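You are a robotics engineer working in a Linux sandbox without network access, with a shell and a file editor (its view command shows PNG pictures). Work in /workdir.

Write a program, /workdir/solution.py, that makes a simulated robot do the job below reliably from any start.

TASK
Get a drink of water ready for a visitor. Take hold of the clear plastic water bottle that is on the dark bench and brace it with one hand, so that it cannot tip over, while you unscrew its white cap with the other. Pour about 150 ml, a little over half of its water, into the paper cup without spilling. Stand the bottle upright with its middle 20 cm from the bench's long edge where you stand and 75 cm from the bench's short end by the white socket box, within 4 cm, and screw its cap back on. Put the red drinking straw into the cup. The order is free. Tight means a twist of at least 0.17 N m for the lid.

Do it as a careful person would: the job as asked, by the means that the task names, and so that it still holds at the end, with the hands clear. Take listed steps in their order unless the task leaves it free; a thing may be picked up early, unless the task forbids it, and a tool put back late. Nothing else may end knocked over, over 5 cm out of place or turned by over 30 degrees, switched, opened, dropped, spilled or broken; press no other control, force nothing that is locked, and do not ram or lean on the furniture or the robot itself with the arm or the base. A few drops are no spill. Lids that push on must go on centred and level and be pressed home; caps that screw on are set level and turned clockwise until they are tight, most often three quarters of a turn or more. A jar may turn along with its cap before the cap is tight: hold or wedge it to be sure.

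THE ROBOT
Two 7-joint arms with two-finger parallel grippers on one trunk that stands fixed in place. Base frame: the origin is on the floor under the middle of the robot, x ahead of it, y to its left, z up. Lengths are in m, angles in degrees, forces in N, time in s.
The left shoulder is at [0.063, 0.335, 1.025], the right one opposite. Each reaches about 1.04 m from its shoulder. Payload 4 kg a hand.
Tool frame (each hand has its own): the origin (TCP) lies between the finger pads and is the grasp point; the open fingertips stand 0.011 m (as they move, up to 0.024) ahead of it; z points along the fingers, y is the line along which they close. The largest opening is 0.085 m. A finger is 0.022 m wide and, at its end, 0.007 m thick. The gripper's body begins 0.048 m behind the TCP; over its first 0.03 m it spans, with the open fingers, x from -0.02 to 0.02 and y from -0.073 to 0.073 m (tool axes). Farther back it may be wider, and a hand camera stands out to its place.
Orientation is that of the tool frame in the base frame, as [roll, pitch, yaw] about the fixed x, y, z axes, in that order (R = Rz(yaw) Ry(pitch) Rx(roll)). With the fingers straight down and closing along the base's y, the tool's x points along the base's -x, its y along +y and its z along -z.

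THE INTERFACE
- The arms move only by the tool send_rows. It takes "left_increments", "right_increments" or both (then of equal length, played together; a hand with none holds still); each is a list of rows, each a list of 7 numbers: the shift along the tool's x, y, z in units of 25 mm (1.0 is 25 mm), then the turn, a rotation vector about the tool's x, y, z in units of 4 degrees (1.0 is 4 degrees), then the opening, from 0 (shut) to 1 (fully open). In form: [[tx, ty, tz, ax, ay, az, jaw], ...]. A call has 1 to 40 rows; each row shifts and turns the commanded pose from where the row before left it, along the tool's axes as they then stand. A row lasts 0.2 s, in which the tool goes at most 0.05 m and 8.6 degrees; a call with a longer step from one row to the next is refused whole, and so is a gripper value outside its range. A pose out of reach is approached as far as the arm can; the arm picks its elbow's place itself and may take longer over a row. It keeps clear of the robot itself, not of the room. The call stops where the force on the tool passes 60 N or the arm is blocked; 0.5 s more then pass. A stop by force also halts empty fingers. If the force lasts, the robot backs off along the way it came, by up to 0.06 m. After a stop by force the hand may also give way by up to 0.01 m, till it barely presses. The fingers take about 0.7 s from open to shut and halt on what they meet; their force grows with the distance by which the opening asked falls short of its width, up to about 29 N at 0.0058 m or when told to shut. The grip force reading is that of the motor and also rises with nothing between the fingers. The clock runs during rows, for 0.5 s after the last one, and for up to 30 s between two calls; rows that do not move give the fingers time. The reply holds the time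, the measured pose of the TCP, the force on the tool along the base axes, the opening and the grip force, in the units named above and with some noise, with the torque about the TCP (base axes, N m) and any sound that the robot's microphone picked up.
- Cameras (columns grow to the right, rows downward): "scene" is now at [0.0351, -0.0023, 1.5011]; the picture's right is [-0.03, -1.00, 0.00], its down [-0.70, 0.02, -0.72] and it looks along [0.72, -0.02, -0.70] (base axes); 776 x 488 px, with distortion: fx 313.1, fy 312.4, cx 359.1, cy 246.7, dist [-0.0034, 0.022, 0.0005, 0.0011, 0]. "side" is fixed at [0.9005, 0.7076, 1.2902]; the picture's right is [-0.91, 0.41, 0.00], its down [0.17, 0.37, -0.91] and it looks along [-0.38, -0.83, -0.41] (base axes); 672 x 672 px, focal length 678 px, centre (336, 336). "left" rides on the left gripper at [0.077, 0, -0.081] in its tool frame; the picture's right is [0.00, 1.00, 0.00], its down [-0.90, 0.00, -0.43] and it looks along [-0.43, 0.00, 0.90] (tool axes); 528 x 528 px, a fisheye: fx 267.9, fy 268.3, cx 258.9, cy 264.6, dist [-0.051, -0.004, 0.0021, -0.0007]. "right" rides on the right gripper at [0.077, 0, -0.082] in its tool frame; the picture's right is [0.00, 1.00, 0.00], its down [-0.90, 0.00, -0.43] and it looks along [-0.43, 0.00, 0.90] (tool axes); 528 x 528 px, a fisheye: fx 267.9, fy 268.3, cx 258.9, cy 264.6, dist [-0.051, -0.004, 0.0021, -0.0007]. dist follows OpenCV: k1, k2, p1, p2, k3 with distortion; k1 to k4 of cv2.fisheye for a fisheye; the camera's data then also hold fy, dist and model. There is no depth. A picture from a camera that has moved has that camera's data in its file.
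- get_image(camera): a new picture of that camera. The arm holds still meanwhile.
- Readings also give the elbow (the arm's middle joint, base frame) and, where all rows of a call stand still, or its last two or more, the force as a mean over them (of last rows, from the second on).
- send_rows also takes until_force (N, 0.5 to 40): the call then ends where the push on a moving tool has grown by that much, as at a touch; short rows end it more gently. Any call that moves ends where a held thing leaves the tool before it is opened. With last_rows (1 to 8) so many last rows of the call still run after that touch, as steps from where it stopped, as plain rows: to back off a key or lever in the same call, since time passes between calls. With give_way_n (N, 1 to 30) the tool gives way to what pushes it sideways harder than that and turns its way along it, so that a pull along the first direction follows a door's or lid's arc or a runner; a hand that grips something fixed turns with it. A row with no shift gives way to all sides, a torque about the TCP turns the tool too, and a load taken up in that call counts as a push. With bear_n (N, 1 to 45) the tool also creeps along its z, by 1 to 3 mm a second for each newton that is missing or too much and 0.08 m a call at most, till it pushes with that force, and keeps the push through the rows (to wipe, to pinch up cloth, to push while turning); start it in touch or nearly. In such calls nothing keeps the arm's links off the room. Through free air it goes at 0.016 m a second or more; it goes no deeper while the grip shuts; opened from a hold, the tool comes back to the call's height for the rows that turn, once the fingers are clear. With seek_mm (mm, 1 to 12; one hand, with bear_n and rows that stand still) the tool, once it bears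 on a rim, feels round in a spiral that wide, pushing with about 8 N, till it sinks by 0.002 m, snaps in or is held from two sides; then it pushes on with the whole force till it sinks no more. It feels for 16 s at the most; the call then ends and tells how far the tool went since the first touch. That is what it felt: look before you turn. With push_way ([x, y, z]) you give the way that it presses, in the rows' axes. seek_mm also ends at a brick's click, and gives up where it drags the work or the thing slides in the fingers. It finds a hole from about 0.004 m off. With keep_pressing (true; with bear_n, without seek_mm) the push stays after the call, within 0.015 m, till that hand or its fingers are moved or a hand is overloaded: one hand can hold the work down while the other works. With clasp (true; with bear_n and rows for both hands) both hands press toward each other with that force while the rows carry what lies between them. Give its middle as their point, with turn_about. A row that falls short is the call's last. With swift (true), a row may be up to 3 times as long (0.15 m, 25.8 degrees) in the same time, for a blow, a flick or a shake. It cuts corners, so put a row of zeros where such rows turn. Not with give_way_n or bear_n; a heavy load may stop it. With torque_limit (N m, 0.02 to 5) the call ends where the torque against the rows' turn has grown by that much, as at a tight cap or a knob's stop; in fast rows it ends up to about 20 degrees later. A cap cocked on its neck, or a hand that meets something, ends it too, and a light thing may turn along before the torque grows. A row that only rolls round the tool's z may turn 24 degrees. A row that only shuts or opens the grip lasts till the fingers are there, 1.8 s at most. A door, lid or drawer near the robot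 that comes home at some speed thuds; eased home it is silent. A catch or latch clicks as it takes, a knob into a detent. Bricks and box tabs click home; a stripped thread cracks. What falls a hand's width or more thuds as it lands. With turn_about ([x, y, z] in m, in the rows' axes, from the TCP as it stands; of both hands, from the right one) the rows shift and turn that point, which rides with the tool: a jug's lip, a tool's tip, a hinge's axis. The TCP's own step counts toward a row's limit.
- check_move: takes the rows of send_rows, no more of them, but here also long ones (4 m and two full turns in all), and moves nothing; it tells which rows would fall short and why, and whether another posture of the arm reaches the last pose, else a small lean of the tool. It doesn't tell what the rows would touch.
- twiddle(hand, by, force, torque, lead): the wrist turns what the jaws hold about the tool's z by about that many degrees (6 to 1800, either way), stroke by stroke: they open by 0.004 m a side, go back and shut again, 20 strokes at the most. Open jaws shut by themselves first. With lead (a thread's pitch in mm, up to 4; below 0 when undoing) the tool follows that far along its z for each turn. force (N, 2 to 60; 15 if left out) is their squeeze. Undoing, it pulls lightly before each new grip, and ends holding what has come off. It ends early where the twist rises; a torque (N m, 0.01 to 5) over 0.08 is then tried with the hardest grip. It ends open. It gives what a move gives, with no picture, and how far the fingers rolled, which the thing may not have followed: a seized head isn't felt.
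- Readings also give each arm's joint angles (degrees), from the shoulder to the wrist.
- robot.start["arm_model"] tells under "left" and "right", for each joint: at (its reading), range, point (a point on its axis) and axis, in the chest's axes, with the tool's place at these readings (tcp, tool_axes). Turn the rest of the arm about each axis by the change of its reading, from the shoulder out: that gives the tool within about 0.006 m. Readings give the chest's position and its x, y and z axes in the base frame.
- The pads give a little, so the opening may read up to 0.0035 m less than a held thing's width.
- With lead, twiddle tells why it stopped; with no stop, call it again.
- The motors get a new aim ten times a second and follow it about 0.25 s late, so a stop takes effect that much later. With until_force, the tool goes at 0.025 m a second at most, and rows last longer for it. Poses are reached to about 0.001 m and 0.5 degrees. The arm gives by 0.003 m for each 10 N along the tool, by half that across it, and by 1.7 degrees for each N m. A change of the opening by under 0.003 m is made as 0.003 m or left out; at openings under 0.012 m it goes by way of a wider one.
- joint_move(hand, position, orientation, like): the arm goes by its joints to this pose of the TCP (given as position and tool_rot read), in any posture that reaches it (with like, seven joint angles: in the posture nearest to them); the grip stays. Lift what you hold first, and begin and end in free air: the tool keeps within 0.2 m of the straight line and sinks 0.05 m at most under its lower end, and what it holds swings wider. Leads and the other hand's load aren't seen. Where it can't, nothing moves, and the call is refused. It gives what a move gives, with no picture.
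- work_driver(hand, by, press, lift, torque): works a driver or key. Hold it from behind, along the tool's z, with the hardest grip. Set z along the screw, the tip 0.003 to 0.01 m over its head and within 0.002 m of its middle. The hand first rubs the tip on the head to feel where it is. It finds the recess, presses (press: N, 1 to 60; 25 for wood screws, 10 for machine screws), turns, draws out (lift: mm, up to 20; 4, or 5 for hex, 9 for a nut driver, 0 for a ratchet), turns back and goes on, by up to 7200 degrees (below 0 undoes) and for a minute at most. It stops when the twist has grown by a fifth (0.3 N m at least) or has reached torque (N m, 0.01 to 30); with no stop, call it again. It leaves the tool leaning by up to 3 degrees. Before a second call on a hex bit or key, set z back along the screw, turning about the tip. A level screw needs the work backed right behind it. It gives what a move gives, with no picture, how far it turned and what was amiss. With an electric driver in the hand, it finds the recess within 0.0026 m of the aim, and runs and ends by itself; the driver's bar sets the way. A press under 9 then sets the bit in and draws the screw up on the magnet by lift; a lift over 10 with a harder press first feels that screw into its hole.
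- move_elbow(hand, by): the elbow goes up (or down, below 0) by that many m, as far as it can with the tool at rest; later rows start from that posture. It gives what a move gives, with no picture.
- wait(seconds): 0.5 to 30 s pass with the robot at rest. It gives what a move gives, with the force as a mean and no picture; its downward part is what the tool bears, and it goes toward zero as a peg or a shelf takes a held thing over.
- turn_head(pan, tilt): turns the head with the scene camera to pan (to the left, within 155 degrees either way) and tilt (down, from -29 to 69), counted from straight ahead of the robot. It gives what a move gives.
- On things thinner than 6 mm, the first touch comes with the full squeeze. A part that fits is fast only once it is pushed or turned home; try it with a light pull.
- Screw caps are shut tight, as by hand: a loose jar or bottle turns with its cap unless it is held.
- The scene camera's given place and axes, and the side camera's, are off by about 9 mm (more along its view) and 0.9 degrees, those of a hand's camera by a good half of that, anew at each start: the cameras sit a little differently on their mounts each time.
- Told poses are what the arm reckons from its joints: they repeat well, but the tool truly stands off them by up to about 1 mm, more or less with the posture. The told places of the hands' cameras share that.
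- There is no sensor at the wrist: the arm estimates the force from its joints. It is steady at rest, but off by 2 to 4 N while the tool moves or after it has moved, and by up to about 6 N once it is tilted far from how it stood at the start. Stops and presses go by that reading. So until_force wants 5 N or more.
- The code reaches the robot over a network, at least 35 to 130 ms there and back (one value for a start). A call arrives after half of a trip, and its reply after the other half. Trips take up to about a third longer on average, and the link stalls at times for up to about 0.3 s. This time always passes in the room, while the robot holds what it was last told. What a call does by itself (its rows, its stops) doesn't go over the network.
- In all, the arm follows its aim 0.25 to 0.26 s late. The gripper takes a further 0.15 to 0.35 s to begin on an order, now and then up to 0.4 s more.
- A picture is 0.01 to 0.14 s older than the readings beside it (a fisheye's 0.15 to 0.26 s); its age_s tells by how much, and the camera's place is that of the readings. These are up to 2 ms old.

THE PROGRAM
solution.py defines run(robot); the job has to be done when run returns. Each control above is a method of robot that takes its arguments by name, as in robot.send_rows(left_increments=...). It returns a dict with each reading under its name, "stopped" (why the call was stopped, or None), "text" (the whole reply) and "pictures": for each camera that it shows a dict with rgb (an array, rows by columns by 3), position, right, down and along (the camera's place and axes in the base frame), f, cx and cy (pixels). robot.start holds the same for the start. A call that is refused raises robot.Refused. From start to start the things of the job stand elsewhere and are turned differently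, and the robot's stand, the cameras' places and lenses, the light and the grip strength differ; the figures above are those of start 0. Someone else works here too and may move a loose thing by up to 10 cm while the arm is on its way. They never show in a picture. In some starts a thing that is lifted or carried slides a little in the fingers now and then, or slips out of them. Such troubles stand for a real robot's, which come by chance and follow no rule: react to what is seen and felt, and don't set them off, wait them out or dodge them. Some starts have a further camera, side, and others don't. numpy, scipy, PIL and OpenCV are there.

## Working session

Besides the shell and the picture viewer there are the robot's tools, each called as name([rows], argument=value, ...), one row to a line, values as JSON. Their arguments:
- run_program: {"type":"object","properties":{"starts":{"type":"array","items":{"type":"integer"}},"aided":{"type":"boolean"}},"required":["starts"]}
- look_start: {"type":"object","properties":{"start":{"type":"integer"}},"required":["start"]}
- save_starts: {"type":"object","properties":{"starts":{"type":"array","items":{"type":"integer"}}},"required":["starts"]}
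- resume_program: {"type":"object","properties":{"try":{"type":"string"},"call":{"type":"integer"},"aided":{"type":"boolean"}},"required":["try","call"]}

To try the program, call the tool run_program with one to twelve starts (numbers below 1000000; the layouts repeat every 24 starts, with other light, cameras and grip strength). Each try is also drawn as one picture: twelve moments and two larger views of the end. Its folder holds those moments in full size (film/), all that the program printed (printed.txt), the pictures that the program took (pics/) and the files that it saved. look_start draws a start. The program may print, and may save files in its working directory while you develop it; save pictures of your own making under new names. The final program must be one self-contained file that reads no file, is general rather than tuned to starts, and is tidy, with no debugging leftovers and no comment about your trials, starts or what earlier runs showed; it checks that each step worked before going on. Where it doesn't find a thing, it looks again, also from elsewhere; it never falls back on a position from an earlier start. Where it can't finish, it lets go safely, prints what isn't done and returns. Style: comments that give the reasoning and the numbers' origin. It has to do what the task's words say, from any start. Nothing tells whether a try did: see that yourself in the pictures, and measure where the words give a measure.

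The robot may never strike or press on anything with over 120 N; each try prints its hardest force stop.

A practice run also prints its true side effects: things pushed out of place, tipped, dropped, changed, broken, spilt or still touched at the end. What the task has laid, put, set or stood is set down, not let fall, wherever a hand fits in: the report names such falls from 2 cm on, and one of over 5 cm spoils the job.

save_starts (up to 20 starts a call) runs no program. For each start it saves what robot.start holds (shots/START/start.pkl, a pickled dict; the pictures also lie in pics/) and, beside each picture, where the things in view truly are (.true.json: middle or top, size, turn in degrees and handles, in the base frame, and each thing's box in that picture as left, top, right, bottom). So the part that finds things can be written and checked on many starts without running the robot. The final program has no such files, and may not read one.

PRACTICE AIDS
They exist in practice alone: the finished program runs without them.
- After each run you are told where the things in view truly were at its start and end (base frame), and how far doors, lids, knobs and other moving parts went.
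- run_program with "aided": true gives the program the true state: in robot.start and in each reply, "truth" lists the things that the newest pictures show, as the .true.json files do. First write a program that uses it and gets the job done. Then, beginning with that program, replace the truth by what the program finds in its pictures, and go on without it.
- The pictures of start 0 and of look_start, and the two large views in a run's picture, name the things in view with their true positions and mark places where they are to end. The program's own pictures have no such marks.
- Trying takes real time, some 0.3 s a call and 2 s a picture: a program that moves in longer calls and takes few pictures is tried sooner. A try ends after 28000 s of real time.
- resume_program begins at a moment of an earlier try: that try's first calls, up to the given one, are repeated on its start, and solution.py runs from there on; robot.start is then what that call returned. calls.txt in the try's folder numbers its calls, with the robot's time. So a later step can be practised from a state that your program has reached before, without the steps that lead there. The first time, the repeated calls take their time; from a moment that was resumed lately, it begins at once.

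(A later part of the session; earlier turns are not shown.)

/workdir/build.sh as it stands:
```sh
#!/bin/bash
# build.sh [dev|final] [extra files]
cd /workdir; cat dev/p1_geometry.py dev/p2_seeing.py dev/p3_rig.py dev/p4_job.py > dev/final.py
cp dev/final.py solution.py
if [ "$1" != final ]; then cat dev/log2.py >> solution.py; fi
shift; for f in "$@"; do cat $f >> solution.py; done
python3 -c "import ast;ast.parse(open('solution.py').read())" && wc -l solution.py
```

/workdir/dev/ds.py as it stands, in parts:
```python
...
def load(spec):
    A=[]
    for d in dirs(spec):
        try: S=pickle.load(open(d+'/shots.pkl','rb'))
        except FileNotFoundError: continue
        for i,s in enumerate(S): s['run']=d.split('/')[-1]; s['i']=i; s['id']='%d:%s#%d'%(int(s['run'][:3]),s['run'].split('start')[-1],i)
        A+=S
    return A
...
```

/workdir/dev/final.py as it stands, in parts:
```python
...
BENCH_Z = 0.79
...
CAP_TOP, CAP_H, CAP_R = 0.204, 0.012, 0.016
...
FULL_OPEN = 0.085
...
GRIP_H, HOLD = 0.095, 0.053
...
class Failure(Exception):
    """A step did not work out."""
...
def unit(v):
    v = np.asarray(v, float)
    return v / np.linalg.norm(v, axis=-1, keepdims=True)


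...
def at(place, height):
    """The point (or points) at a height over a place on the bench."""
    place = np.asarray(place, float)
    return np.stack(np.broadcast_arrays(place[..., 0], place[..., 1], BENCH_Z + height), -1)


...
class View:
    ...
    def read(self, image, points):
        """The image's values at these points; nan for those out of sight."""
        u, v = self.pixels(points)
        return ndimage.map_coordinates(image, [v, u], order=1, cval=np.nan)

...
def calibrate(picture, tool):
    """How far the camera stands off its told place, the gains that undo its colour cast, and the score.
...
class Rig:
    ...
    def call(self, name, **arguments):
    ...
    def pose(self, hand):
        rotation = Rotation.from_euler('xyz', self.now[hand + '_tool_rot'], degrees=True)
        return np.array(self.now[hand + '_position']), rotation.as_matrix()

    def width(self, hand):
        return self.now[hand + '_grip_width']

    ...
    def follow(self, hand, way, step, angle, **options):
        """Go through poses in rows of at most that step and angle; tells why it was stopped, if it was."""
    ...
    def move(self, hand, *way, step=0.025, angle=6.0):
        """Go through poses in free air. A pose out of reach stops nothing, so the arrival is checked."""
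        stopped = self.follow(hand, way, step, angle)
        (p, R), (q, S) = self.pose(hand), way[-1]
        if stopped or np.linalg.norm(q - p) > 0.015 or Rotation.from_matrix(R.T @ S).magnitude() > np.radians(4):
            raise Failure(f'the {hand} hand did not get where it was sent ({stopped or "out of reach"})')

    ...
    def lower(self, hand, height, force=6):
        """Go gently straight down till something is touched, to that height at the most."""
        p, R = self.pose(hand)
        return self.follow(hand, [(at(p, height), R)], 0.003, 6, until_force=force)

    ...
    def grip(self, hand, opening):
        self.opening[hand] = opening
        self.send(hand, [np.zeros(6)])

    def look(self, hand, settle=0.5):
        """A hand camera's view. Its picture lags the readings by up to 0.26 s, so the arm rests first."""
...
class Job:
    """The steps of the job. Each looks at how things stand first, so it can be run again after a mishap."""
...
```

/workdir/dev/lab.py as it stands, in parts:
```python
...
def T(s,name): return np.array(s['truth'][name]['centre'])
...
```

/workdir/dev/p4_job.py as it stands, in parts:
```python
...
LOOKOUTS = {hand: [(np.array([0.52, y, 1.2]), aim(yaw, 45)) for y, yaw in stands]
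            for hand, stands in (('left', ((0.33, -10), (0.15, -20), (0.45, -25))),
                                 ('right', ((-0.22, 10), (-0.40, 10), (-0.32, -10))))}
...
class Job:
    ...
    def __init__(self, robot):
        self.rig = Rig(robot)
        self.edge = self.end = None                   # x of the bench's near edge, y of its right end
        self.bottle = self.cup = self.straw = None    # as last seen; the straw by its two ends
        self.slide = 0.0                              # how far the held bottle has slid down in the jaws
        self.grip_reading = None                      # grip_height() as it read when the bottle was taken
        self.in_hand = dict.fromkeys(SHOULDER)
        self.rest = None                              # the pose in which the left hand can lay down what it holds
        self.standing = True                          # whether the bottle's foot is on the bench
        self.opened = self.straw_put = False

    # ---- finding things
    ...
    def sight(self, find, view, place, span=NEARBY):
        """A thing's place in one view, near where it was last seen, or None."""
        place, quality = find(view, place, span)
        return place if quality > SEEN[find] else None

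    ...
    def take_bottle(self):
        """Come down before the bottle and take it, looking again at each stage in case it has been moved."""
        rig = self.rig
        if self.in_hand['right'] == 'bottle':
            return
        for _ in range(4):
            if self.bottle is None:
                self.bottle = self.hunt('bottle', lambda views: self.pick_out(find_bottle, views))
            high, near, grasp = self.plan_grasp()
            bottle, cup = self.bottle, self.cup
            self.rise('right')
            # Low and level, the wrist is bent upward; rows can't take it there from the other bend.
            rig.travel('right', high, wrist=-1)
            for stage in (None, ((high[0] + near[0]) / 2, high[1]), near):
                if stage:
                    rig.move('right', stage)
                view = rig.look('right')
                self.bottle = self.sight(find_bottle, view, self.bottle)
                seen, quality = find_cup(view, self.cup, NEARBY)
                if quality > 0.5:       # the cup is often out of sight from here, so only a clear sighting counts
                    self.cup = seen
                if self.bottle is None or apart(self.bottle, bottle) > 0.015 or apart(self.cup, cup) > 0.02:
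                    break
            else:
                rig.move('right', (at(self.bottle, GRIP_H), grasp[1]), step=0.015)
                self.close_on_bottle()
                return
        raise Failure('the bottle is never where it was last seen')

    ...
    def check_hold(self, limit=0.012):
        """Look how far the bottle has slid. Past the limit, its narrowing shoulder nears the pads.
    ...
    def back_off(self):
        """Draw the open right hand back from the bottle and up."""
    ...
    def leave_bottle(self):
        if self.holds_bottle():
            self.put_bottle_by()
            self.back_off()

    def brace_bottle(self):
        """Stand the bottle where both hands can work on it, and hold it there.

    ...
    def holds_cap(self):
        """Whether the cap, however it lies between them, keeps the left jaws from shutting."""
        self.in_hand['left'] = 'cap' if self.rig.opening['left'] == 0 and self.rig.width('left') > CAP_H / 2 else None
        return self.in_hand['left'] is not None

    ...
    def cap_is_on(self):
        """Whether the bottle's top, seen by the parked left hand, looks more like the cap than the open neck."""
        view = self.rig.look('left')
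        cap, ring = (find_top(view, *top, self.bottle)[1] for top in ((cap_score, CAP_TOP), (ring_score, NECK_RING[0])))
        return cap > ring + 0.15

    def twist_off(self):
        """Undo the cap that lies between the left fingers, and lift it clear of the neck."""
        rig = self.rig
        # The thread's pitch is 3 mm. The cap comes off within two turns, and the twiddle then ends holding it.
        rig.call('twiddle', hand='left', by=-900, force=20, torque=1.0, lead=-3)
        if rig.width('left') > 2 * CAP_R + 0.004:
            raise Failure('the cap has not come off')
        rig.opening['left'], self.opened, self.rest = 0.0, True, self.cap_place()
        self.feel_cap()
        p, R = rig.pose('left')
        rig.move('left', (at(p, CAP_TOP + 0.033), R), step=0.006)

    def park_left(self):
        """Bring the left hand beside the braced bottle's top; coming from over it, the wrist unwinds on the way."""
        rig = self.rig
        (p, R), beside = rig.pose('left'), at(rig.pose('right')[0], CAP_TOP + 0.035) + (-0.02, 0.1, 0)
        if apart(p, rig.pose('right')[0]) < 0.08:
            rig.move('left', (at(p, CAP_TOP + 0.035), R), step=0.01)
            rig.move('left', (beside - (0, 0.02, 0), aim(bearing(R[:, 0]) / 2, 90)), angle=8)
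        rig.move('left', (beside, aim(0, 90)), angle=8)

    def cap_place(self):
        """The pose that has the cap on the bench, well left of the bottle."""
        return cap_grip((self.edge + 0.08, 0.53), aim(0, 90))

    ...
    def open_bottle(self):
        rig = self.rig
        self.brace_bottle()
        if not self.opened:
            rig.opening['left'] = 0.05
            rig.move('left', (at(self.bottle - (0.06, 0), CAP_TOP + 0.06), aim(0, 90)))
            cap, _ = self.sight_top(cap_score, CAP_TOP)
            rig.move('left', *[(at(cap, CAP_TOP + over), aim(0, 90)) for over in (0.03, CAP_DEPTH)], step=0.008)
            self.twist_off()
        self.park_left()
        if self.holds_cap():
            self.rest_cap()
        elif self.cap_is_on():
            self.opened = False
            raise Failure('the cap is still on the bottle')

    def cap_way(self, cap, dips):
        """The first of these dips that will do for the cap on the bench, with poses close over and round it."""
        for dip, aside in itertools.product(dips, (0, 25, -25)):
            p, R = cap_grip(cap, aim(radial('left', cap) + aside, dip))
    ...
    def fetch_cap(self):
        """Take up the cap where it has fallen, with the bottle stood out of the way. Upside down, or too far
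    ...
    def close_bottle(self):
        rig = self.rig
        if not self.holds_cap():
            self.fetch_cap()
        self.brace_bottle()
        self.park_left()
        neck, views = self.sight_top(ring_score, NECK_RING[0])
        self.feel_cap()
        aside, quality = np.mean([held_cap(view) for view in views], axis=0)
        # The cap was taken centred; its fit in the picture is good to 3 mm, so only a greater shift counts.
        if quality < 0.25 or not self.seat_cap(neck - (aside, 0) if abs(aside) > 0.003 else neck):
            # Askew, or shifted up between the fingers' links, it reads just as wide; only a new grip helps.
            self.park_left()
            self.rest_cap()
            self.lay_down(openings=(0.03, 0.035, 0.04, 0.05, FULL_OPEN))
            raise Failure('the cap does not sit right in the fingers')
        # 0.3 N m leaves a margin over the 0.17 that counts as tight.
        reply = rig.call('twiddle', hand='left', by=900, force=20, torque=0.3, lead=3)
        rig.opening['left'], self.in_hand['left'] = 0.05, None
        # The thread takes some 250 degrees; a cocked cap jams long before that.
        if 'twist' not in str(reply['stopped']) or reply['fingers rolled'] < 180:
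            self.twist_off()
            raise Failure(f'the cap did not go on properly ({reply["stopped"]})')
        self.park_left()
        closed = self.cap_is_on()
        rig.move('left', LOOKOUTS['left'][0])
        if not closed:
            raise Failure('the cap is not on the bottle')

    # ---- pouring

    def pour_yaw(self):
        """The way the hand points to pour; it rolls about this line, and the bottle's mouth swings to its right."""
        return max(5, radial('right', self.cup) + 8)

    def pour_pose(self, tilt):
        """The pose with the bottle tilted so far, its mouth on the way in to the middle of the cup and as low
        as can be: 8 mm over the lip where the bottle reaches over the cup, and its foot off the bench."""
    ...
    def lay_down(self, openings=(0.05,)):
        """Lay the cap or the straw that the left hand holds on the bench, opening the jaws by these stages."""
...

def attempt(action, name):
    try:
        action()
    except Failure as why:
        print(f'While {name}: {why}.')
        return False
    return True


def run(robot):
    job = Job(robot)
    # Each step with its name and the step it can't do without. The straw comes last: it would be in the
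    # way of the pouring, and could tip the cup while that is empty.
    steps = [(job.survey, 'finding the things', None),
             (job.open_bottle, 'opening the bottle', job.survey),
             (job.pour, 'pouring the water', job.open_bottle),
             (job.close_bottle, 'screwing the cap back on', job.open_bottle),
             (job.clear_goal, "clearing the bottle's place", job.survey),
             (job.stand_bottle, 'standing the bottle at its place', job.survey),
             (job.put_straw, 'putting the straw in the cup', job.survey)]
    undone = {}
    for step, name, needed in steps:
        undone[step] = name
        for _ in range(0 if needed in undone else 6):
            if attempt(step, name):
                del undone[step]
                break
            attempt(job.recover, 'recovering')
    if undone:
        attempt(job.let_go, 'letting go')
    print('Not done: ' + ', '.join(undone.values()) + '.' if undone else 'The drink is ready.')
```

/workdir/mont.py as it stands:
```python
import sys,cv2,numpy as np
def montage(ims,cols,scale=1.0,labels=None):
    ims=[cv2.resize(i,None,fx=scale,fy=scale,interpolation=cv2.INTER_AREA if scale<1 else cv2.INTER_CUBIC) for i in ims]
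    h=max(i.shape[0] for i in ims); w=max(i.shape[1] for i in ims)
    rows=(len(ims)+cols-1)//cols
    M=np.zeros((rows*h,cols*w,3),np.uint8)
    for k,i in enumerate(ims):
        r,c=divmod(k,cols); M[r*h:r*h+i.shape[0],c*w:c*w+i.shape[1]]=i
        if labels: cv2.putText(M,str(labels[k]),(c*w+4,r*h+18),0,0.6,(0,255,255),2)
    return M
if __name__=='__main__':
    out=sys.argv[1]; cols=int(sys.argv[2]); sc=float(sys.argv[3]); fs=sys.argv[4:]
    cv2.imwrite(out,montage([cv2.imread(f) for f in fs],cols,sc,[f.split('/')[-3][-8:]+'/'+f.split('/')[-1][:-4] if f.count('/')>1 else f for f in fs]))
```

View /workdir/v/m.png

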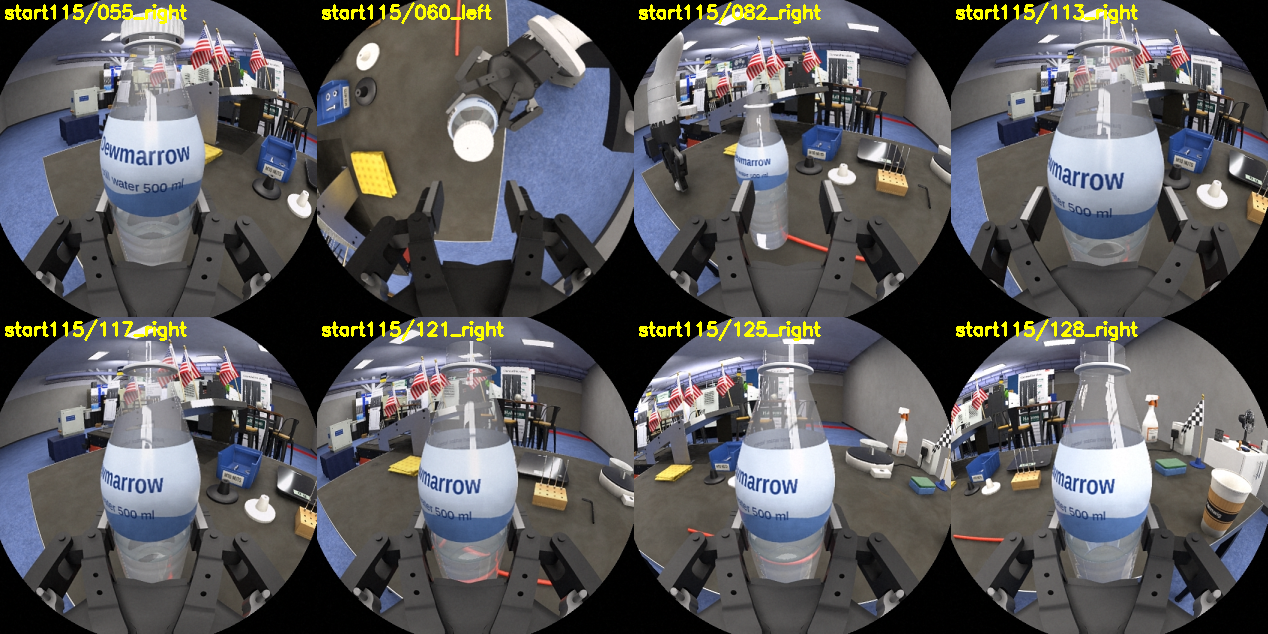

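resume_program(try="073_start115", call=62, aided=true)

```text
start 115: the program ran to its end; ended at 124 s after 1 calls; force stops 0; side effects: water is still touched; water/cap is still touched; picture: runs/075_start115/film.png
truly, at the start (base frame, m): water bottle middle [0.908, -0.166, 0.89], turned -97.0 degrees; paper cup middle [0.641, -0.305, 0.846], turned 176.0 degrees; demo bench top [0.99, 0.09, 0.79], turned -90.0 degrees; drinking straw middle [0.71, 0.137, 0.793], turned 0.0 degrees
truly, at the end (base frame, m): water bottle middle [0.692, 0.376, 0.891], turned -58.0 degrees; paper cup middle [0.641, -0.305, 0.846], turned 176.0 degrees; demo bench top [0.99, 0.09, 0.79], turned -90.0 degrees; drinking straw middle [0.71, 0.137, 0.793], turned 0.0 degrees; lid middle [0.688, 0.53, 0.801], turned 124.0 degrees; folded cleaning cloth middle [0.95, 0.52, 0.8], turned -90.0 degrees; flag desk stand middle [0.93, 0.3, 0.806], turned -90.0 degrees; flag desk stand middle [0.925, 0.21, 0.806], turned -90.0 degrees; locating pin middle [0.948, 0.107, 0.845], turned -90.0 degrees; locating pin middle [0.948, 0.089, 0.845], turned -90.0 degrees; pin block middle [0.93, 0.08, 0.803], turned -90.0 degrees; bolt middle [1.065, 0.315, 0.803], turned 0.0 degrees; locating pin middle [0.948, 0.071, 0.845], turned -90.0 degrees; parts bin middle [1.065, 0.3, 0.822], turned -90.0 degrees; locating pin middle [0.948, 0.053, 0.845], turned -90.0 degrees; washer middle [1.09, 0.278, 0.795], turned 0.0 degrees
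123.6 stopped in row 4 (right hand): the held thing left the tool; the commanded pose is now the measured one [('position', [0.6802, 0.3626, 0.9224]), ('tool_rot', [147.7, -90.0, 80.2]), ('contact_force', [-0.1, 0.4, 4.2]), ('ft_torque', [-0.21, 0.15, 0.06]), ('grip_width', 0.0547), ('grasp_force', 6.6)]
[([0.692, 0.376, 0.891], 1, [0.064, 0.064, 0.201])]
```

resume_program(try="073_start115", call=65, aided=true)

```text
start 115: the program ran to its end; ended at 130 s after 1 calls; force stops 0; side effects: water broken; water/cap is still touched; picture: runs/076_start115/film.png
truly, at the start (base frame, m): water bottle middle [0.908, -0.166, 0.89], turned -97.0 degrees; paper cup middle [0.641, -0.305, 0.846], turned 176.0 degrees; demo bench top [0.99, 0.09, 0.79], turned -90.0 degrees; drinking straw middle [0.71, 0.137, 0.793], turned 0.0 degrees
truly, at the end (base frame, m): water bottle middle [0.682, 0.283, 0.893], turned -83.0 degrees; paper cup middle [0.641, -0.305, 0.846], turned 176.0 degrees; demo bench top [0.99, 0.09, 0.79], turned -90.0 degrees; drinking straw middle [0.711, 0.136, 0.793], turned 0.0 degrees; lid middle [0.688, 0.53, 0.801], turned 124.0 degrees; folded cleaning cloth middle [0.95, 0.52, 0.8], turned -90.0 degrees; flag desk stand middle [0.925, 0.21, 0.806], turned -90.0 degrees; flag desk stand middle [0.93, 0.3, 0.806], turned -90.0 degrees; locating pin middle [0.948, 0.107, 0.845], turned -90.0 degrees; pin block middle [0.93, 0.08, 0.803], turned -90.0 degrees; locating pin middle [0.948, 0.089, 0.845], turned -90.0 degrees; locating pin middle [0.948, 0.071, 0.845], turned -90.0 degrees; locating pin middle [0.948, 0.053, 0.845], turned -90.0 degrees; hex key middle [0.92, -0.03, 0.792], turned -10.0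 degrees; bolt middle [1.065, 0.315, 0.803], turned 0.0 degrees; parts bin middle [1.065, 0.3, 0.822], turned -90.0 degrees
130.3 None [('position', [0.653, 0.2197, 0.9205]), ('tool_rot', [159.7, -89.9, 47.3]), ('contact_force', [-0.4, 0.7, 3.1]), ('ft_torque', [-0.04, 0.28, -0.07]), ('grip_width', 0.0528), ('grasp_force', 0.1)]
[([0.681, 0.284, 0.893], 13, [0.064, 0.064, 0.201])]
```

```bash
cd /workdir; sed -n 130,260p runs/073_start115/calls.txt | awk '{printf "%s:%s:%s ", $1,$2,substr($4,1,4)}'; echo; ls runs/073_start115/pics | grep png | sed -n 50,75p | tr '\n' ' '; python3 - <<'EOF'
import json
for n in ('055','082'):
    print(json.load(open(f'/workdir/runs/073_start115/pics/{n}_right.json'))['position'])
EOF
```

```text
130:219.0:wait 131:219.1:get_ 132:220.3:send 133:222.8:wait 134:222.9:get_ 135:224.1:send 136:226.7:wait 137:226.7:get_ 138:228.1:send 139:230.7:wait 140:230.7:get_ 141:231.9:send 142:234.5:wait 143:234.5:get_ 144:235.9:send 145:238.5:wait 146:238.5:get_ 147:242.1:send 148:243.7:wait 149:244.7:wait 150:244.8:get_ 151:253.0:send 152:253.8:send 153:255.9:send 154:257.0:wait 155:257.0:get_ 156:259.0:send 157:260.1:wait 158:260.1:get_ 159:262.1:send 160:263.1:wait 161:263.2:get_ 162:265.3:send 163:266.4:wait 164:266.4:get_ 165:270.2:send 166:271.6:send 167:272.6:wait 168:272.7:get_ 169:273.7:send 170:275.2:send 171:276.3:wait 172:276.4:get_ 173:279.3:send 174:282.2:send 175:283.3:wait 176:283.4:get_ 177:288.6:send 178:289.6:wait 179:289.7:get_ 180:292.7:send 181:294.1:send 182:295.8:send 183:297.1:send 184:299.3:send 185:319.6:twid 186:321.2:twid 187:323.6:send 188:324.3:send 189:325.8:send 190:327.6:send 191:328.8:send 192:330.2:send 193:331.1:send 194:331.9:send 195:333.4:send 196:335.6:send 197:337.4:send 198:338.7:send 199:339.8:wait 200:339.8:get_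 201:341.4:send 202:345.0:join 203:347.9:send 204:348.6:send 205:349.5:join 206:351.6:send 207:357.1:join 208:358.1:wait 209:358.2:get_ 210:359.3:wait 211:359.3:get_ 212:366.2:join 213:367.3:wait 214:367.4:get_ 215:369.6:join 216:370.7:wait 217:370.8:get_ 218:372.4:send 219:373.5:wait 220:373.6:get_ 221:375.3:send 222:376.2:join 223:377.3:wait 224:377.4:get_ 225:378.5:join 226:379.5:wait 227:379.6:get_ 228:381.3:send 229:382.3:wait 230:382.4:get_ 231:383.3:send 232:384.9:send 233:385.9:join 234:386.9:wait 235:387.0:get_ 236:388.1:join 237:389.2:wait 238:389.2:get_ 239:390.9:send 240:392.0:wait 241:392.0:get_ 242:393.8:send 243:394.7:join 244:395.8:wait 245:395.9:get_ 246:397.0:join 247:398.1:wait 248:398.1:get_ 249:399.8:send 250:400.9:wait 251:400.9:get_ 252:401.8:send 253:402.9:wait 254:402.9:get_ 255:404.8:send 256:405.7:join 257:406.8:wait 258:406.8:get_ 259:408.0:join 260:409.0:wait 
196_right.png 200_right.png 204_left.png 208_left.png 231_right.png 241_left.png 243_right.png 246_right.png 249_right.png 252_right.png 257_right.png 260_right.png 263_right.png 268_right.png 271_right.png 274_right.png 278_right.png 282_right.png 285_right.png 288_left.png 292_right.png 295_right.png 298_right.png 302_right.png 306_right.png 309_right.png [0.6246, 0.3022, 0.9589]
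[0.5802, 0.183, 0.9976]
```

```bash
cd /workdir; cat > solution.py <<'EOF'
def run(robot):
    s=robot.start
    print(s['t'],s['stopped'],s.get('fingers rolled'),[(k,s[k]) for k in s if k.startswith(('right_','left_')) and 'joint' not in k and 'elbow' not in k and 'torque' not in k])
    r=robot.get_image(camera='right')
    print([(t['centre'],t['tilt'],t['yaw']) for t in r['truth'] if t['name'] in('water bottle','lid')])
EOF
P=runs/073_start115/pics; python3 mont.py v/m.png 4 0.6 $P/200_right.png $P/204_left.png $P/208_left.png $P/231_right.png
```

```text
(no output)
```

resume_program(try="073_start115", call=185, aided=true)

```text
start 115: the program ran to its end; ended at 320 s after 1 calls; force stops 0; side effects: water/cap on the floor; water broken; water is still touched; water/cap was dropped, not set down; picture: runs/077_start115/film.png
truly, at the start (base frame, m): water bottle middle [0.908, -0.166, 0.89], turned -97.0 degrees; paper cup middle [0.641, -0.305, 0.846], turned 176.0 degrees; demo bench top [0.99, 0.09, 0.79], turned -90.0 degrees; drinking straw middle [0.71, 0.137, 0.793], turned 0.0 degrees
truly, at the end (base frame, m): water bottle middle [0.677, 0.363, 0.891], turned -85.0 degrees; paper cup middle [0.641, -0.305, 0.846], turned 176.0 degrees; demo bench top [0.99, 0.09, 0.79], turned -90.0 degrees; drinking straw middle [0.647, 0.158, 0.793], turned 143.0 degrees; flag desk stand middle [0.93, 0.3, 0.806], turned -90.0 degrees; flag desk stand middle [0.925, 0.21, 0.806], turned -90.0 degrees; folded cleaning cloth middle [0.95, 0.52, 0.8], turned -90.0 degrees; locating pin middle [0.948, 0.107, 0.845], turned -90.0 degrees; bolt middle [1.065, 0.315, 0.803], turned 0.0 degrees; pin block middle [0.93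, 0.08, 0.803], turned -90.0 degrees; locating pin middle [0.948, 0.089, 0.845], turned -90.0 degrees; parts bin middle [1.065, 0.3, 0.822], turned -90.0 degrees; locating pin middle [0.948, 0.071, 0.845], turned -90.0 degrees; locating pin middle [0.948, 0.053, 0.845], turned -90.0 degrees; washer middle [1.09, 0.278, 0.795], turned 0.0 degrees; small american flag middle [1.078, 0.532, 1.081], turned 124.0 degrees
truly, parts that move: kitchen scale tare button slides from 0 (shut) to 2 (open) mm: -0 at the start, -0 to -0 on the way, -0 at the end; button slides from 0 (shut) to 2 (open) mm: -0 at the start, -0 to -0 on the way, -0 at the end
319.4 the grip shut on nothing 160.0 [('left_position', [0.6852, 0.374, 1.0151]), ('left_tool_rot', [-179.5, -0.4, 20.0]), ('left_contact_force', [1.1, -1.6, 1.0]), ('left_mean force', [1.13, -1.44, 1.78]), ('left_grip_width', 0.0), ('left_grasp_force', 34.8), ('right_position', [0.687, 0.3728, 0.8757]), ('right_tool_rot', [-145.1, -89.9, 13.2]), ('right_contact_force', [-1.3, 1.5, 3.6]), ('right_mean force', [-1.5, 1.97, 3.49]), ('right_grip_width', 0.054), ('right_grasp_force', 6.1)]
[([0.677, 0.363, 0.891], 2, -85.0)]
```

View /workdir/v/m.png

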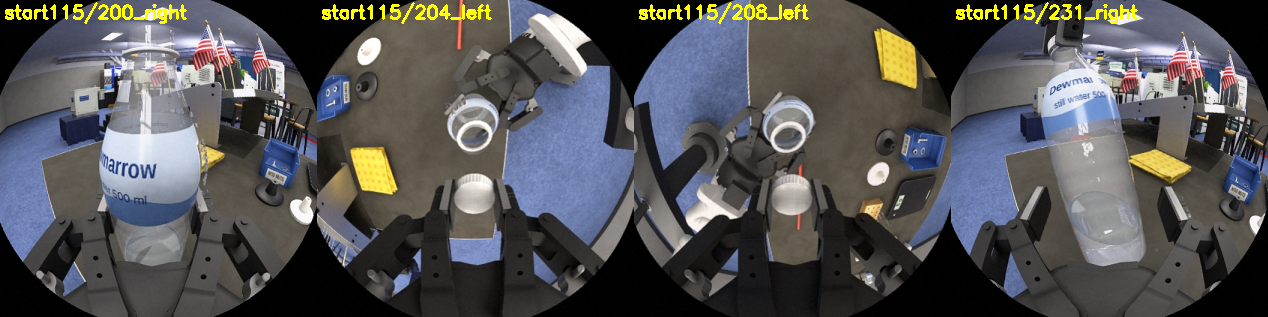

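resume_program(try="073_start115", call=184, aided=true)

```text
start 115: the program ran to its end; ended at 299 s after 1 calls; force stops 0; side effects: water broken; water/cap is still touched; picture: runs/078_start115/film.png
truly, at the start (base frame, m): water bottle middle [0.908, -0.166, 0.89], turned -97.0 degrees; paper cup middle [0.641, -0.305, 0.846], turned 176.0 degrees; demo bench top [0.99, 0.09, 0.79], turned -90.0 degrees; drinking straw middle [0.71, 0.137, 0.793], turned 0.0 degrees
truly, at the end (base frame, m): water bottle middle [0.703, -0.036, 0.89], turned -63.0 degrees; paper cup middle [0.641, -0.305, 0.846], turned 176.0 degrees; demo bench top [0.99, 0.09, 0.79], turned -90.0 degrees; drinking straw middle [0.69, 0.002, 0.793], turned -38.0 degrees; lid middle [0.684, 0.375, 0.957], turned 127.0 degrees; flag desk stand middle [0.93, 0.3, 0.806], turned -90.0 degrees; flag desk stand middle [0.925, 0.21, 0.806], turned -90.0 degrees; folded cleaning cloth middle [0.95, 0.52, 0.8], turned -90.0 degrees; locating pin middle [0.948, 0.107, 0.845], turned -90.0 degrees; nut middle [1.045, 0.278, 0.798], turned 0.0 degrees; locating pin middle [0.948, 0.089, 0.845], turned -90.0 degrees; bolt middle [1.065, 0.315, 0.803], turned 0.0 degrees; pin block middle [0.93, 0.08, 0.803], turned -90.0 degrees; parts bin middle [1.065, 0.3, 0.822], turned -90.0 degrees; locating pin middle [0.948, 0.071, 0.845], turned -90.0 degrees; small american flag middle [1.078, 0.532, 1.081], turned 124.0 degrees
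truly, parts that move: kitchen scale tare button slides from 0 (shut) to 2 (open) mm: -0 at the start, -0 to -0 on the way, -0 at the end; button slides from 0 (shut) to 2 (open) mm: -0 at the start, -0 to -0 on the way, -0 at the end; turntable plate turns from 0 (shut) to 360 (open) degrees: 0 at the start, 0 to 0 on the way, 0 at the end
298.6 None None [('left_position', [0.6839, 0.3747, 0.9705]), ('left_tool_rot', [179.9, 0.3, 0.5]), ('left_contact_force', [0.8, 0.9, 0.8]), ('left_grip_width', 0.0312), ('left_grasp_force', 41.1), ('right_position', [0.8411, 0.2112, 1.2776]), ('right_tool_rot', [-62.4, -32.4, -70.3]), ('right_contact_force', [-2.5, 1.2, 2.5]), ('right_grip_width', 0.0532), ('right_grasp_force', 0.1)]
[([0.703, -0.036, 0.89], 0, -63.0), ([0.684, 0.375, 0.957], 0, 127.0)]
```

```bash
cd /workdir; grep -l 'left the tool' runs/*/log.txt runs/*/printed.txt | tr '\n' ' '; echo; grep -h 'right hand): the held thing left' runs/*/log.txt | sed -E 's/ q \[[^]]*\]//' | cut -c1-160 | head -20; ls -d runs/*_start{19,43,67,91,211} 2>/dev/null
```

```text
runs/035_start220/log.txt runs/038_start220/log.txt runs/039_start220/log.txt runs/040_start220/log.txt runs/054_start220/log.txt runs/063_start104/log.txt runs/035_start220/printed.txt runs/038_start220/printed.txt runs/039_start220/printed.txt runs/040_start220/printed.txt runs/054_start220/printed.txt runs/055_start100/printed.txt runs/063_start104/printed.txt runs/073_start115/printed.txt runs/075_start115/printed.txt 
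runs/016_start19
runs/034_start211
runs/043_start211
```

```bash
cd /workdir; python3 - <<'EOF'
p='dev/p4_job.py'; s=open(p).read()
def rep(old,new):
    global s
    assert s.count(old)==1,(s.count(old),old); s=s.replace(old,new)
def between(a,b): return s[s.index(a):s.index(b)]
rep("        self.opened = self.straw_put = False\n","        self.capped, self.straw_put = True, False\n")
rep(between('    def twist_off(self):','    def park_left(self):'),'''    def twist_off(self):
        """Undo the cap that lies between the left fingers, and lift it clear of the neck."""
        rig = self.rig
        # The thread's pitch is 3 mm. The cap comes off within two turns, and the twiddle then ends holding it.
        rig.call('twiddle', hand='left', by=-900, force=20, torque=1.0, lead=-3)
        if rig.width('left') > 2 * CAP_R + 0.004:
            raise Failure('the cap has not come off')
        rig.opening['left'], self.rest = 0.0, self.cap_place()
        p, R = rig.pose('left')
        rig.follow('left', [(at(p, CAP_TOP + 0.033), R)], 0.006, 6)
        try:
            self.check_hold()
        except Failure:     # a bottle that slips in the right hand comes up with a cap that is still fast on it
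            rig.lower('left', p[2] - BENCH_Z)
            rig.grip('left', 0.05)
            raise
        self.capped = False

''')
rep("        if not self.opened:\n            rig.opening['left'] = 0.05","        if self.capped:\n            rig.opening['left'] = 0.05")
rep("            self.opened = False\n","            self.capped = True\n")
rep('''        rig = self.rig
        if not self.holds_cap():
            self.fetch_cap()
''','''        rig = self.rig
        if self.capped:     # it went on badly before, so it comes off again first
            self.open_bottle()
        if not self.holds_cap():
            self.fetch_cap()
''')
rep(between("        # The thread takes some 250 degrees","    # ---- pouring"),'''        self.park_left()
        self.capped = self.cap_is_on()
        rig.move('left', LOOKOUTS['left'][0])
        if not self.capped:
            raise Failure('the cap is not on the bottle')
        # The thread takes some 250 degrees; a cocked cap jams long before that.
        if 'twist' not in str(reply['stopped']) or reply['fingers rolled'] < 180:
            raise Failure(f'the cap did not go on properly ({reply["stopped"]})')

''')
rep('''        rig = self.rig
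        if self.in_hand['left'] == 'straw':
            self.lay_down()
''','''        rig = self.rig
        if '(right hand): the held thing left' in str(rig.now['stopped']) and rig.pose('right')[1][2, 0] > 0.95:
            # The upright bottle has slipped down to the bench. The fingers may still pinch it, and would drag it.
            rig.grip('right', FULL_OPEN)
        if self.in_hand['left'] == 'straw':
            self.lay_down()
''')
rep('''            self.back_off()

    def let_go''','''            self.back_off()
            self.bottle = self.sight(find_bottle, rig.look('right'), p)

    def let_go''')
rep(between('def attempt(action, name):','def run(robot):'),'''def attempt(action, name, tries=1, after_failure=lambda: None):
    """Try an action till it works, so many times at the most; tells whether it did."""
    for _ in range(tries):
        try:
            action()
            return True
        except Failure as why:
            print(f'While {name}: {why}.')
            after_failure()
    return False


''')
rep('''        undone[step] = name
        for _ in range(0 if needed in undone else 6):
            if attempt(step, name):
                del undone[step]
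                break
            attempt(job.recover, 'recovering')
''','''        if needed in undone or not attempt(step, name, 6, lambda: attempt(job.recover, 'recovering', 3)):
            undone[step] = name
''')
open(p,'w').write(s)
EOF
grep -n 'opened' dev/p4_job.py; ./build.sh dev; sed -n '/def recover/,/def let_go/p' dev/p4_job.py
python3 - <<'EOF'
L=[l.split() for l in open('/workdir/runs/073_start116/calls.txt')]
print(' '.join(f'{l[0]}:{l[1]}:{l[3][:4]}' for l in L[160:]))
EOF
```

```text
1410 solution.py
    def recover(self):
        """After a failed step: the straw laid down, the left hand away from the bottle, and the bottle
        standing, either in a fresh grip or with the right hand drawn back."""
        rig = self.rig
        if '(right hand): the held thing left' in str(rig.now['stopped']) and rig.pose('right')[1][2, 0] > 0.95:
            # The upright bottle has slipped down to the bench. The fingers may still pinch it, and would drag it.
            rig.grip('right', FULL_OPEN)
        if self.in_hand['left'] == 'straw':
            self.lay_down()
        if apart(rig.pose('left')[0], rig.pose('right')[0]) < 0.08:
            self.park_left()
        p, R = rig.pose('right')
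        if self.holds_bottle():
            self.put_bottle_by()
            self.close_on_bottle()
            return
        rig.grip('right', FULL_OPEN)
        if p[2] < BENCH_Z + 0.2 and R[2, 0] > 0.8:      # low and level, the jaws may be round the bottle
            self.back_off()
            self.bottle = self.sight(find_bottle, rig.look('right'), p)

    def let_go(self):
161:283.0:get_ 162:286.1:send 163:287.5:send 164:289.6:send 165:292.3:send 166:293.4:wait 167:293.4:get_ 168:294.6:wait 169:294.6:get_ 170:300.2:send 171:301.2:wait 172:301.3:get_ 173:308.4:join 174:309.7:send 175:310.8:wait 176:310.8:get_ 177:314.0:send 178:315.1:wait 179:315.1:get_ 180:316.5:send 181:318.7:send 182:319.4:send 183:321.0:send 184:322.1:wait 185:323.2:wait 186:324.2:wait 187:325.3:wait 188:326.6:send 189:329.6:send 190:330.6:wait 191:331.7:wait 192:332.7:wait 193:333.8:wait 194:339.4:send 195:340.4:wait 196:340.5:get_ 197:341.8:wait 198:342.9:wait 199:343.9:wait 200:345.0:wait 201:345.8:send 202:348.4:send 203:349.7:send 204:351.4:send 205:353.0:send 206:354.1:wait 207:354.1:get_ 208:359.1:send
```

run_program(starts=[115,139,163,187], aided=true)

```text
start 115: the program ran to its end; ended at 401 s after 245 calls; force stops 0; side effects: none; picture: runs/079_start115/film.png
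truly, at the start (base frame, m): water bottle middle [0.908, -0.166, 0.89], turned -97.0 degrees; paper cup middle [0.641, -0.305, 0.846], turned 176.0 degrees; demo bench top [0.99, 0.09, 0.79], turned -90.0 degrees; drinking straw middle [0.71, 0.137, 0.793], turned 0.0 degrees
truly, at the end (base frame, m): water bottle middle [0.809, 0.153, 0.89], turned -74.0 degrees; paper cup middle [0.641, -0.305, 0.846], turned 176.0 degrees; demo bench top [0.99, 0.09, 0.79], turned -90.0 degrees; drinking straw middle [0.623, -0.279, 0.892], turned -158.0 degrees; lid middle [0.809, 0.153, 0.988], turned -160.0 degrees
truly, parts that move: button slides from 0 (shut) to 2 (open) mm: -0 at the start, -0 to -0 on the way, -0 at the end; turntable plate turns from 0 (shut) to 360 (open) degrees: 0 at the start, 0 to 0 on the way, 0 at the end; kitchen scale tare button slides from 0 (shut) to 2 (open) mm: -0 at the start, -0 to -0 on the way, -0 at the end
While screwing the cap back on: the bottle has slid in the fingers.
The drink is ready.

start 139: the program ran to its end; ended at 380 s after 225 calls; force stops 0; side effects: none; picture: runs/079_start139/film.png
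truly, at the start (base frame, m): water bottle middle [0.908, -0.166, 0.89], turned -97.0 degrees; paper cup middle [0.641, -0.305, 0.846], turned 176.0 degrees; demo bench top [0.99, 0.09, 0.79], turned -90.0 degrees; drinking straw middle [0.71, 0.137, 0.793], turned 0.0 degrees
truly, at the end (base frame, m): water bottle middle [0.812, 0.149, 0.89], turned -75.0 degrees; paper cup middle [0.641, -0.305, 0.846], turned 176.0 degrees; demo bench top [0.99, 0.09, 0.79], turned -90.0 degrees; drinking straw middle [0.662, -0.282, 0.892], turned -149.0 degrees; lid middle [0.812, 0.149, 0.989], turned -160.0 degrees
truly, parts that move: button slides from 0 (shut) to 2 (open) mm: -0 at the start, -0 to -0 on the way, -0 at the end; turntable plate turns from 0 (shut) to 360 (open) degrees: 0 at the start, 0 to 0 on the way, 0 at the end; kitchen scale tare button slides from 0 (shut) to 2 (open) mm: -0 at the start, -0 to -0 on the way, -0 at the end
The drink is ready.

start 163: the program ran to its end; ended at 393 s after 217 calls; force stops 0; side effects: none; picture: runs/079_start163/film.png
truly, at the start (base frame, m): water bottle middle [0.908, -0.166, 0.89], turned -97.0 degrees; paper cup middle [0.641, -0.305, 0.846], turned 176.0 degrees; demo bench top [0.99, 0.09, 0.79], turned -90.0 degrees; drinking straw middle [0.71, 0.137, 0.793], turned 0.0 degrees
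truly, at the end (base frame, m): water bottle middle [0.808, 0.145, 0.89], turned -74.0 degrees; paper cup middle [0.641, -0.305, 0.846], turned 176.0 degrees; demo bench top [0.99, 0.09, 0.79], turned -90.0 degrees; drinking straw middle [0.617, -0.285, 0.892], turned -127.0 degrees; lid middle [0.808, 0.145, 0.988], turned -162.0 degrees
truly, parts that move: turntable plate turns from 0 (shut) to 360 (open) degrees: 0 at the start, 0 to 0 on the way, 0 at the end; button slides from 0 (shut) to 2 (open) mm: -0 at the start, -0 to -0 on the way, -0 at the end; kitchen scale tare button slides from 0 (shut) to 2 (open) mm: -0 at the start, -0 to -0 on the way, -0 at the end
The drink is ready.

start 187: the program ran to its end; ended at 402 s after 228 calls; force stops 0; side effects: none; picture: runs/079_start187/film.png
truly, at the start (base frame, m): water bottle middle [0.908, -0.166, 0.89], turned -97.0 degrees; paper cup middle [0.641, -0.305, 0.846], turned 176.0 degrees; demo bench top [0.99, 0.09, 0.79], turned -90.0 degrees; drinking straw middle [0.71, 0.137, 0.793], turned 0.0 degrees
truly, at the end (base frame, m): water bottle middle [0.812, 0.148, 0.89], turned -74.0 degrees; paper cup middle [0.641, -0.305, 0.846], turned 176.0 degrees; demo bench top [0.99, 0.09, 0.79], turned -90.0 degrees; drinking straw middle [0.622, -0.279, 0.892], turned -151.0 degrees; lid middle [0.812, 0.148, 0.988], turned -160.0 degrees
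truly, parts that move: turntable plate turns from 0 (shut) to 360 (open) degrees: 0 at the start, 0 to 0 on the way, 0 at the end; button slides from 0 (shut) to 2 (open) mm: -0 at the start, -0 to -0 on the way, -0 at the end; kitchen scale tare button slides from 0 (shut) to 2 (open) mm: -0 at the start, -0 to -0 on the way, -0 at the end
While pouring the water: the bottle has slid in the fingers.
The drink is ready.
```

```bash
cd /workdir; python3 dev/troubles.py 79; cat > dev/x_res115.py <<'EOF'

def _run(robot):
    job=Job(robot); rig=job.rig
    print(robot.start['stopped'])
    job.edge,job.end=0.612,-0.595; job.cup=np.array([0.638,-0.305]); job.straw=np.array([[0.71,0.25,0.7935],[0.71,0.025,0.7935]])
    rig.cameras={h:[np.array(c) for c in CALS[h]] for h in CALS}
    rig.opening['right']=HOLD; job.in_hand['right']='bottle'; job.bottle=rig.pose('right')[0][:2]; job.standing=False
    job.grip_reading=(0.089,0.5)
    rig.opening['left']=0.0; job.in_hand['left']='cap'; job.capped=False; job.rest=job.cap_place()
    mend=lambda: attempt(job.recover,'recovering',3)
    mend()
    for step in (job.pour,job.close_bottle,job.stand_bottle): attempt(step,step.__name__,6,mend)
    rig.look('left')
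EOF
cat > dev/getcal.py <<'EOF'
from lab import *
import json
def frompng(d,n,h):
    j=json.load(open(f'{d}/pics/{n}_{h}.json')); j['rgb']=cv2.imread(f'{d}/pics/{n}_{h}.png')[...,::-1].copy()
    A=np.array([j['right'],j['down'],j['along']]); B=unit(np.array([[0,1,0],[-0.9,0,-0.43],[-0.43,0,0.9]]))
    R=Rotation.from_matrix(A.T@B).as_matrix()
    return j,(np.array(j['position'])-R@np.array([0.077,0,-0.0815]),R)
if __name__=='__main__':
    d='/workdir/runs/'+sys.argv[1]
    print('\nCALS=',{h:[np.round(np.float64(c),4).tolist() for c in calibrate(*frompng(d,n,h))[:2]] for n,h in (('006','left'),('008','right'))})
EOF
(cd dev; python3 getcal.py 073_start115 > cal115.py); ./build.sh dev dev/cal115.py dev/x_res115.py
```

```text
079_start115 
079_start139 bottle SLID #18 check_hold<carry<come_to_cup<pour d=[-7  0 -1] tilt 2
079_start163 
079_start187 bottle SLID #17 check_hold<carry<come_to_cup<pour d=[-22   0   2] tilt 2; lid SLID #17 check_hold<carry<come_to_cup<pour d=[-2 -1  6] tilt 0; bottle SLID #38 check_hold<carry<brace_bottle<close_bottle d=[-5  0 -1] tilt 2; lid SLID #42 sight_top<close_bottle d=[ 0  1 -6] tilt 0
1425 solution.py
```

resume_program(try="073_start115", call=62, aided=true)

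```text
start 115: the program ran to its end; ended at 332 s after 135 calls; force stops 0; side effects: none; picture: runs/080_start115/film.png
truly, at the start (base frame, m): water bottle middle [0.908, -0.166, 0.89], turned -97.0 degrees; paper cup middle [0.641, -0.305, 0.846], turned 176.0 degrees; demo bench top [0.99, 0.09, 0.79], turned -90.0 degrees; drinking straw middle [0.71, 0.137, 0.793], turned 0.0 degrees
truly, at the end (base frame, m): water bottle middle [0.811, 0.154, 0.89], turned -73.0 degrees; paper cup middle [0.641, -0.305, 0.846], turned 176.0 degrees; demo bench top [0.99, 0.09, 0.79], turned -90.0 degrees; drinking straw middle [0.71, 0.137, 0.793], turned 0.0 degrees; lid middle [0.811, 0.154, 0.988], turned -161.0 degrees; locating pin middle [0.948, 0.107, 0.845], turned -90.0 degrees; locating pin middle [0.948, 0.089, 0.845], turned -90.0 degrees; locating pin middle [0.948, 0.071, 0.845], turned -90.0 degrees; locating pin middle [0.948, 0.053, 0.845], turned -90.0 degrees; pin block middle [0.93, 0.08, 0.803], turned -90.0 degrees; flag desk stand middle [0.925, 0.21, 0.806], turned -90.0 degrees; hex key middle [0.92, -0.03, 0.792], turned -10.0 degrees; flag desk stand middle [0.93, 0.3, 0.806], turned -90.0 degrees; kitchen scale tare button middle [1.044, 0.045, 0.809], slid to -0.0 (shut 0.0, open 0.002)
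truly, parts that move: kitchen scale tare button slides from 0 (shut) to 2 (open) mm: -0 at the start, -0 to -0 on the way, -0 at the end; button slides from 0 (shut) to 2 (open) mm: -0 at the start, -0 to -0 on the way, -0 at the end
stopped in row 4 (right hand): the held thing left the tool; the commanded pose is now the measured one
```

```bash
cd /workdir; cat > solution.py <<'EOF'
def run(robot):
    s=robot.start
    print(s['t'],s['stopped'],[(k[5:],s[k]) for k in s if k.startswith('left_') and 'joint' not in k and 'elbow' not in k and 'torque' not in k])
    print([robot.wait(seconds=0.5)['left_grasp_force'] for _ in range(6)])
    r=robot.get_image(camera='left')
    print([(t['centre'],t['tilt'],t['yaw']) for t in r['truth'] if t['name']=='drinking straw'])
EOF
```

```text
(no output)
```

resume_program(try="073_start116", call=183, aided=true)

```text
start 116: the program ran to its end; ended at 327 s after 7 calls; force stops 0; side effects: straw broken; straw is still touched; picture: runs/081_start116/film.png
truly, at the start (base frame, m): water bottle middle [0.955, -0.125, 0.89], turned 151.0 degrees; paper cup middle [0.774, -0.247, 0.846], turned 120.0 degrees; demo bench top [1.04, 0.09, 0.79], turned -90.0 degrees; drinking straw middle [0.76, 0.137, 0.793], turned 0.0 degrees
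truly, at the end (base frame, m): water bottle middle [0.854, 0.149, 0.89], turned -167.0 degrees; paper cup middle [0.774, -0.247, 0.846], turned 120.0 degrees; demo bench top [1.04, 0.09, 0.79], turned -90.0 degrees; drinking straw middle [0.762, 0.137, 0.793], turned -1.0 degrees; lid middle [0.854, 0.149, 0.988], turned 101.0 degrees; flag desk stand middle [0.975, 0.21, 0.806], turned -90.0 degrees; pin block middle [0.98, 0.08, 0.803], turned -90.0 degrees; flag desk stand middle [0.98, 0.3, 0.806], turned -90.0 degrees; locating pin middle [0.998, 0.107, 0.845], turned -90.0 degrees; locating pin middle [0.998, 0.089, 0.845], turned -90.0 degrees; locating pin middle [0.998, 0.071, 0.845], turned -90.0 degrees; locating pin middle [0.998, 0.053, 0.845], turned -90.0 degrees; hex key middle [0.97, -0.03, 0.792], turned -10.0 degrees; kitchen scale tare button middle [1.094, 0.045, 0.809], slid to -0.0 (shut 0.0, open 0.002); bolt middle [1.115, 0.315, 0.803], turned 0.0 degrees; parts bin middle [1.115, 0.3, 0.822], turned -90.0 degrees
truly, parts that move: button slides from 0 (shut) to 2 (open) mm: -0 at the start, -0 to -0 on the way, -0 at the end; kitchen scale tare button slides from 0 (shut) to 2 (open) mm: -0 at the start, -0 to -0 on the way, -0 at the end; turntable plate turns from 0 (shut) to 360 (open) degrees: 0 at the start, 0 to 0 on the way, 0 at the end
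321.0 None [('position', [0.7626, 0.1894, 0.8173]), ('tool_rot', [-180.0, 25.0, 90.0]), ('contact_force', [1.4, 0.6, 0.4]), ('mean force', [1.3, 0.59, 0.35]), ('grip_width', 0.0022), ('grasp_force', 32.3)]
[31.9, 32.3, 32.0, 32.0, 32.3, 32.2]
[([0.762, 0.137, 0.793], 90, -1.0)]
```

resume_program(try="073_start116", call=202, aided=true)

```text
start 116: the program ran to its end; ended at 355 s after 7 calls; force stops 0; side effects: straw broken; straw is still touched; picture: runs/082_start116/film.png
truly, at the start (base frame, m): water bottle middle [0.955, -0.125, 0.89], turned 151.0 degrees; paper cup middle [0.774, -0.247, 0.846], turned 120.0 degrees; demo bench top [1.04, 0.09, 0.79], turned -90.0 degrees; drinking straw middle [0.76, 0.137, 0.793], turned 0.0 degrees
truly, at the end (base frame, m): water bottle middle [0.854, 0.149, 0.89], turned -167.0 degrees; paper cup middle [0.774, -0.247, 0.846], turned 120.0 degrees; demo bench top [1.04, 0.09, 0.79], turned -90.0 degrees; drinking straw middle [0.775, -0.243, 0.92], turned -125.0 degrees; sponge middle [0.96, -0.37, 0.806]; button middle [1.047, -0.23, 0.811], slid to -0.0 (shut 0.0, open 0.002); hex key middle [0.97, -0.03, 0.792], turned -10.0 degrees; small checkered flag middle [0.984, -0.527, 0.937], turned 90.0 degrees; flag cloth middle [1.026, -0.509, 0.968], its own corners [[0.985, -0.523, 0.949], [1.059, -0.485, 0.889], [1.066, -0.573, 0.94], [0.988, -0.52, 1.05]], 37% lying open; lid middle [0.854, 0.149, 0.988], turned 101.0 degrees; locating pin middle [0.998, 0.053, 0.845], turned -90.0 degrees; locating pin middle [0.998, 0.071, 0.845], turned -90.0 degrees; flag desk stand middle [0.98, -0.53, 0.806], turned -90.0 degrees; pin block middle [0.98, 0.08, 0.803], turned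 -90.0 degrees; locating pin middle [0.998, 0.089, 0.845], turned -90.0 degrees; turntable plate middle [1.16, -0.23, 0.831], turned to 0.0 degrees (shut 0.0, open 360.0)
truly, parts that move: kitchen scale tare button slides from 0 (shut) to 2 (open) mm: -0 at the start, -0 to -0 on the way, -0 at the end; button slides from 0 (shut) to 2 (open) mm: -0 at the start, -0 to -0 on the way, -0 at the end; turntable plate turns from 0 (shut) to 360 (open) degrees: 0 at the start, 0 to 0 on the way, 0 at the end
348.4 None [('position', [0.7559, -0.2282, 0.9715]), ('tool_rot', [-179.5, -65.5, -39.6]), ('contact_force', [0.9, -0.5, -0.5]), ('grip_width', 0.0022), ('grasp_force', 32.1)]
[32.2, 32.6, 32.3, 32.0, 31.8, 31.8]
[([0.775, -0.243, 0.92], 179, -125.0)]
```

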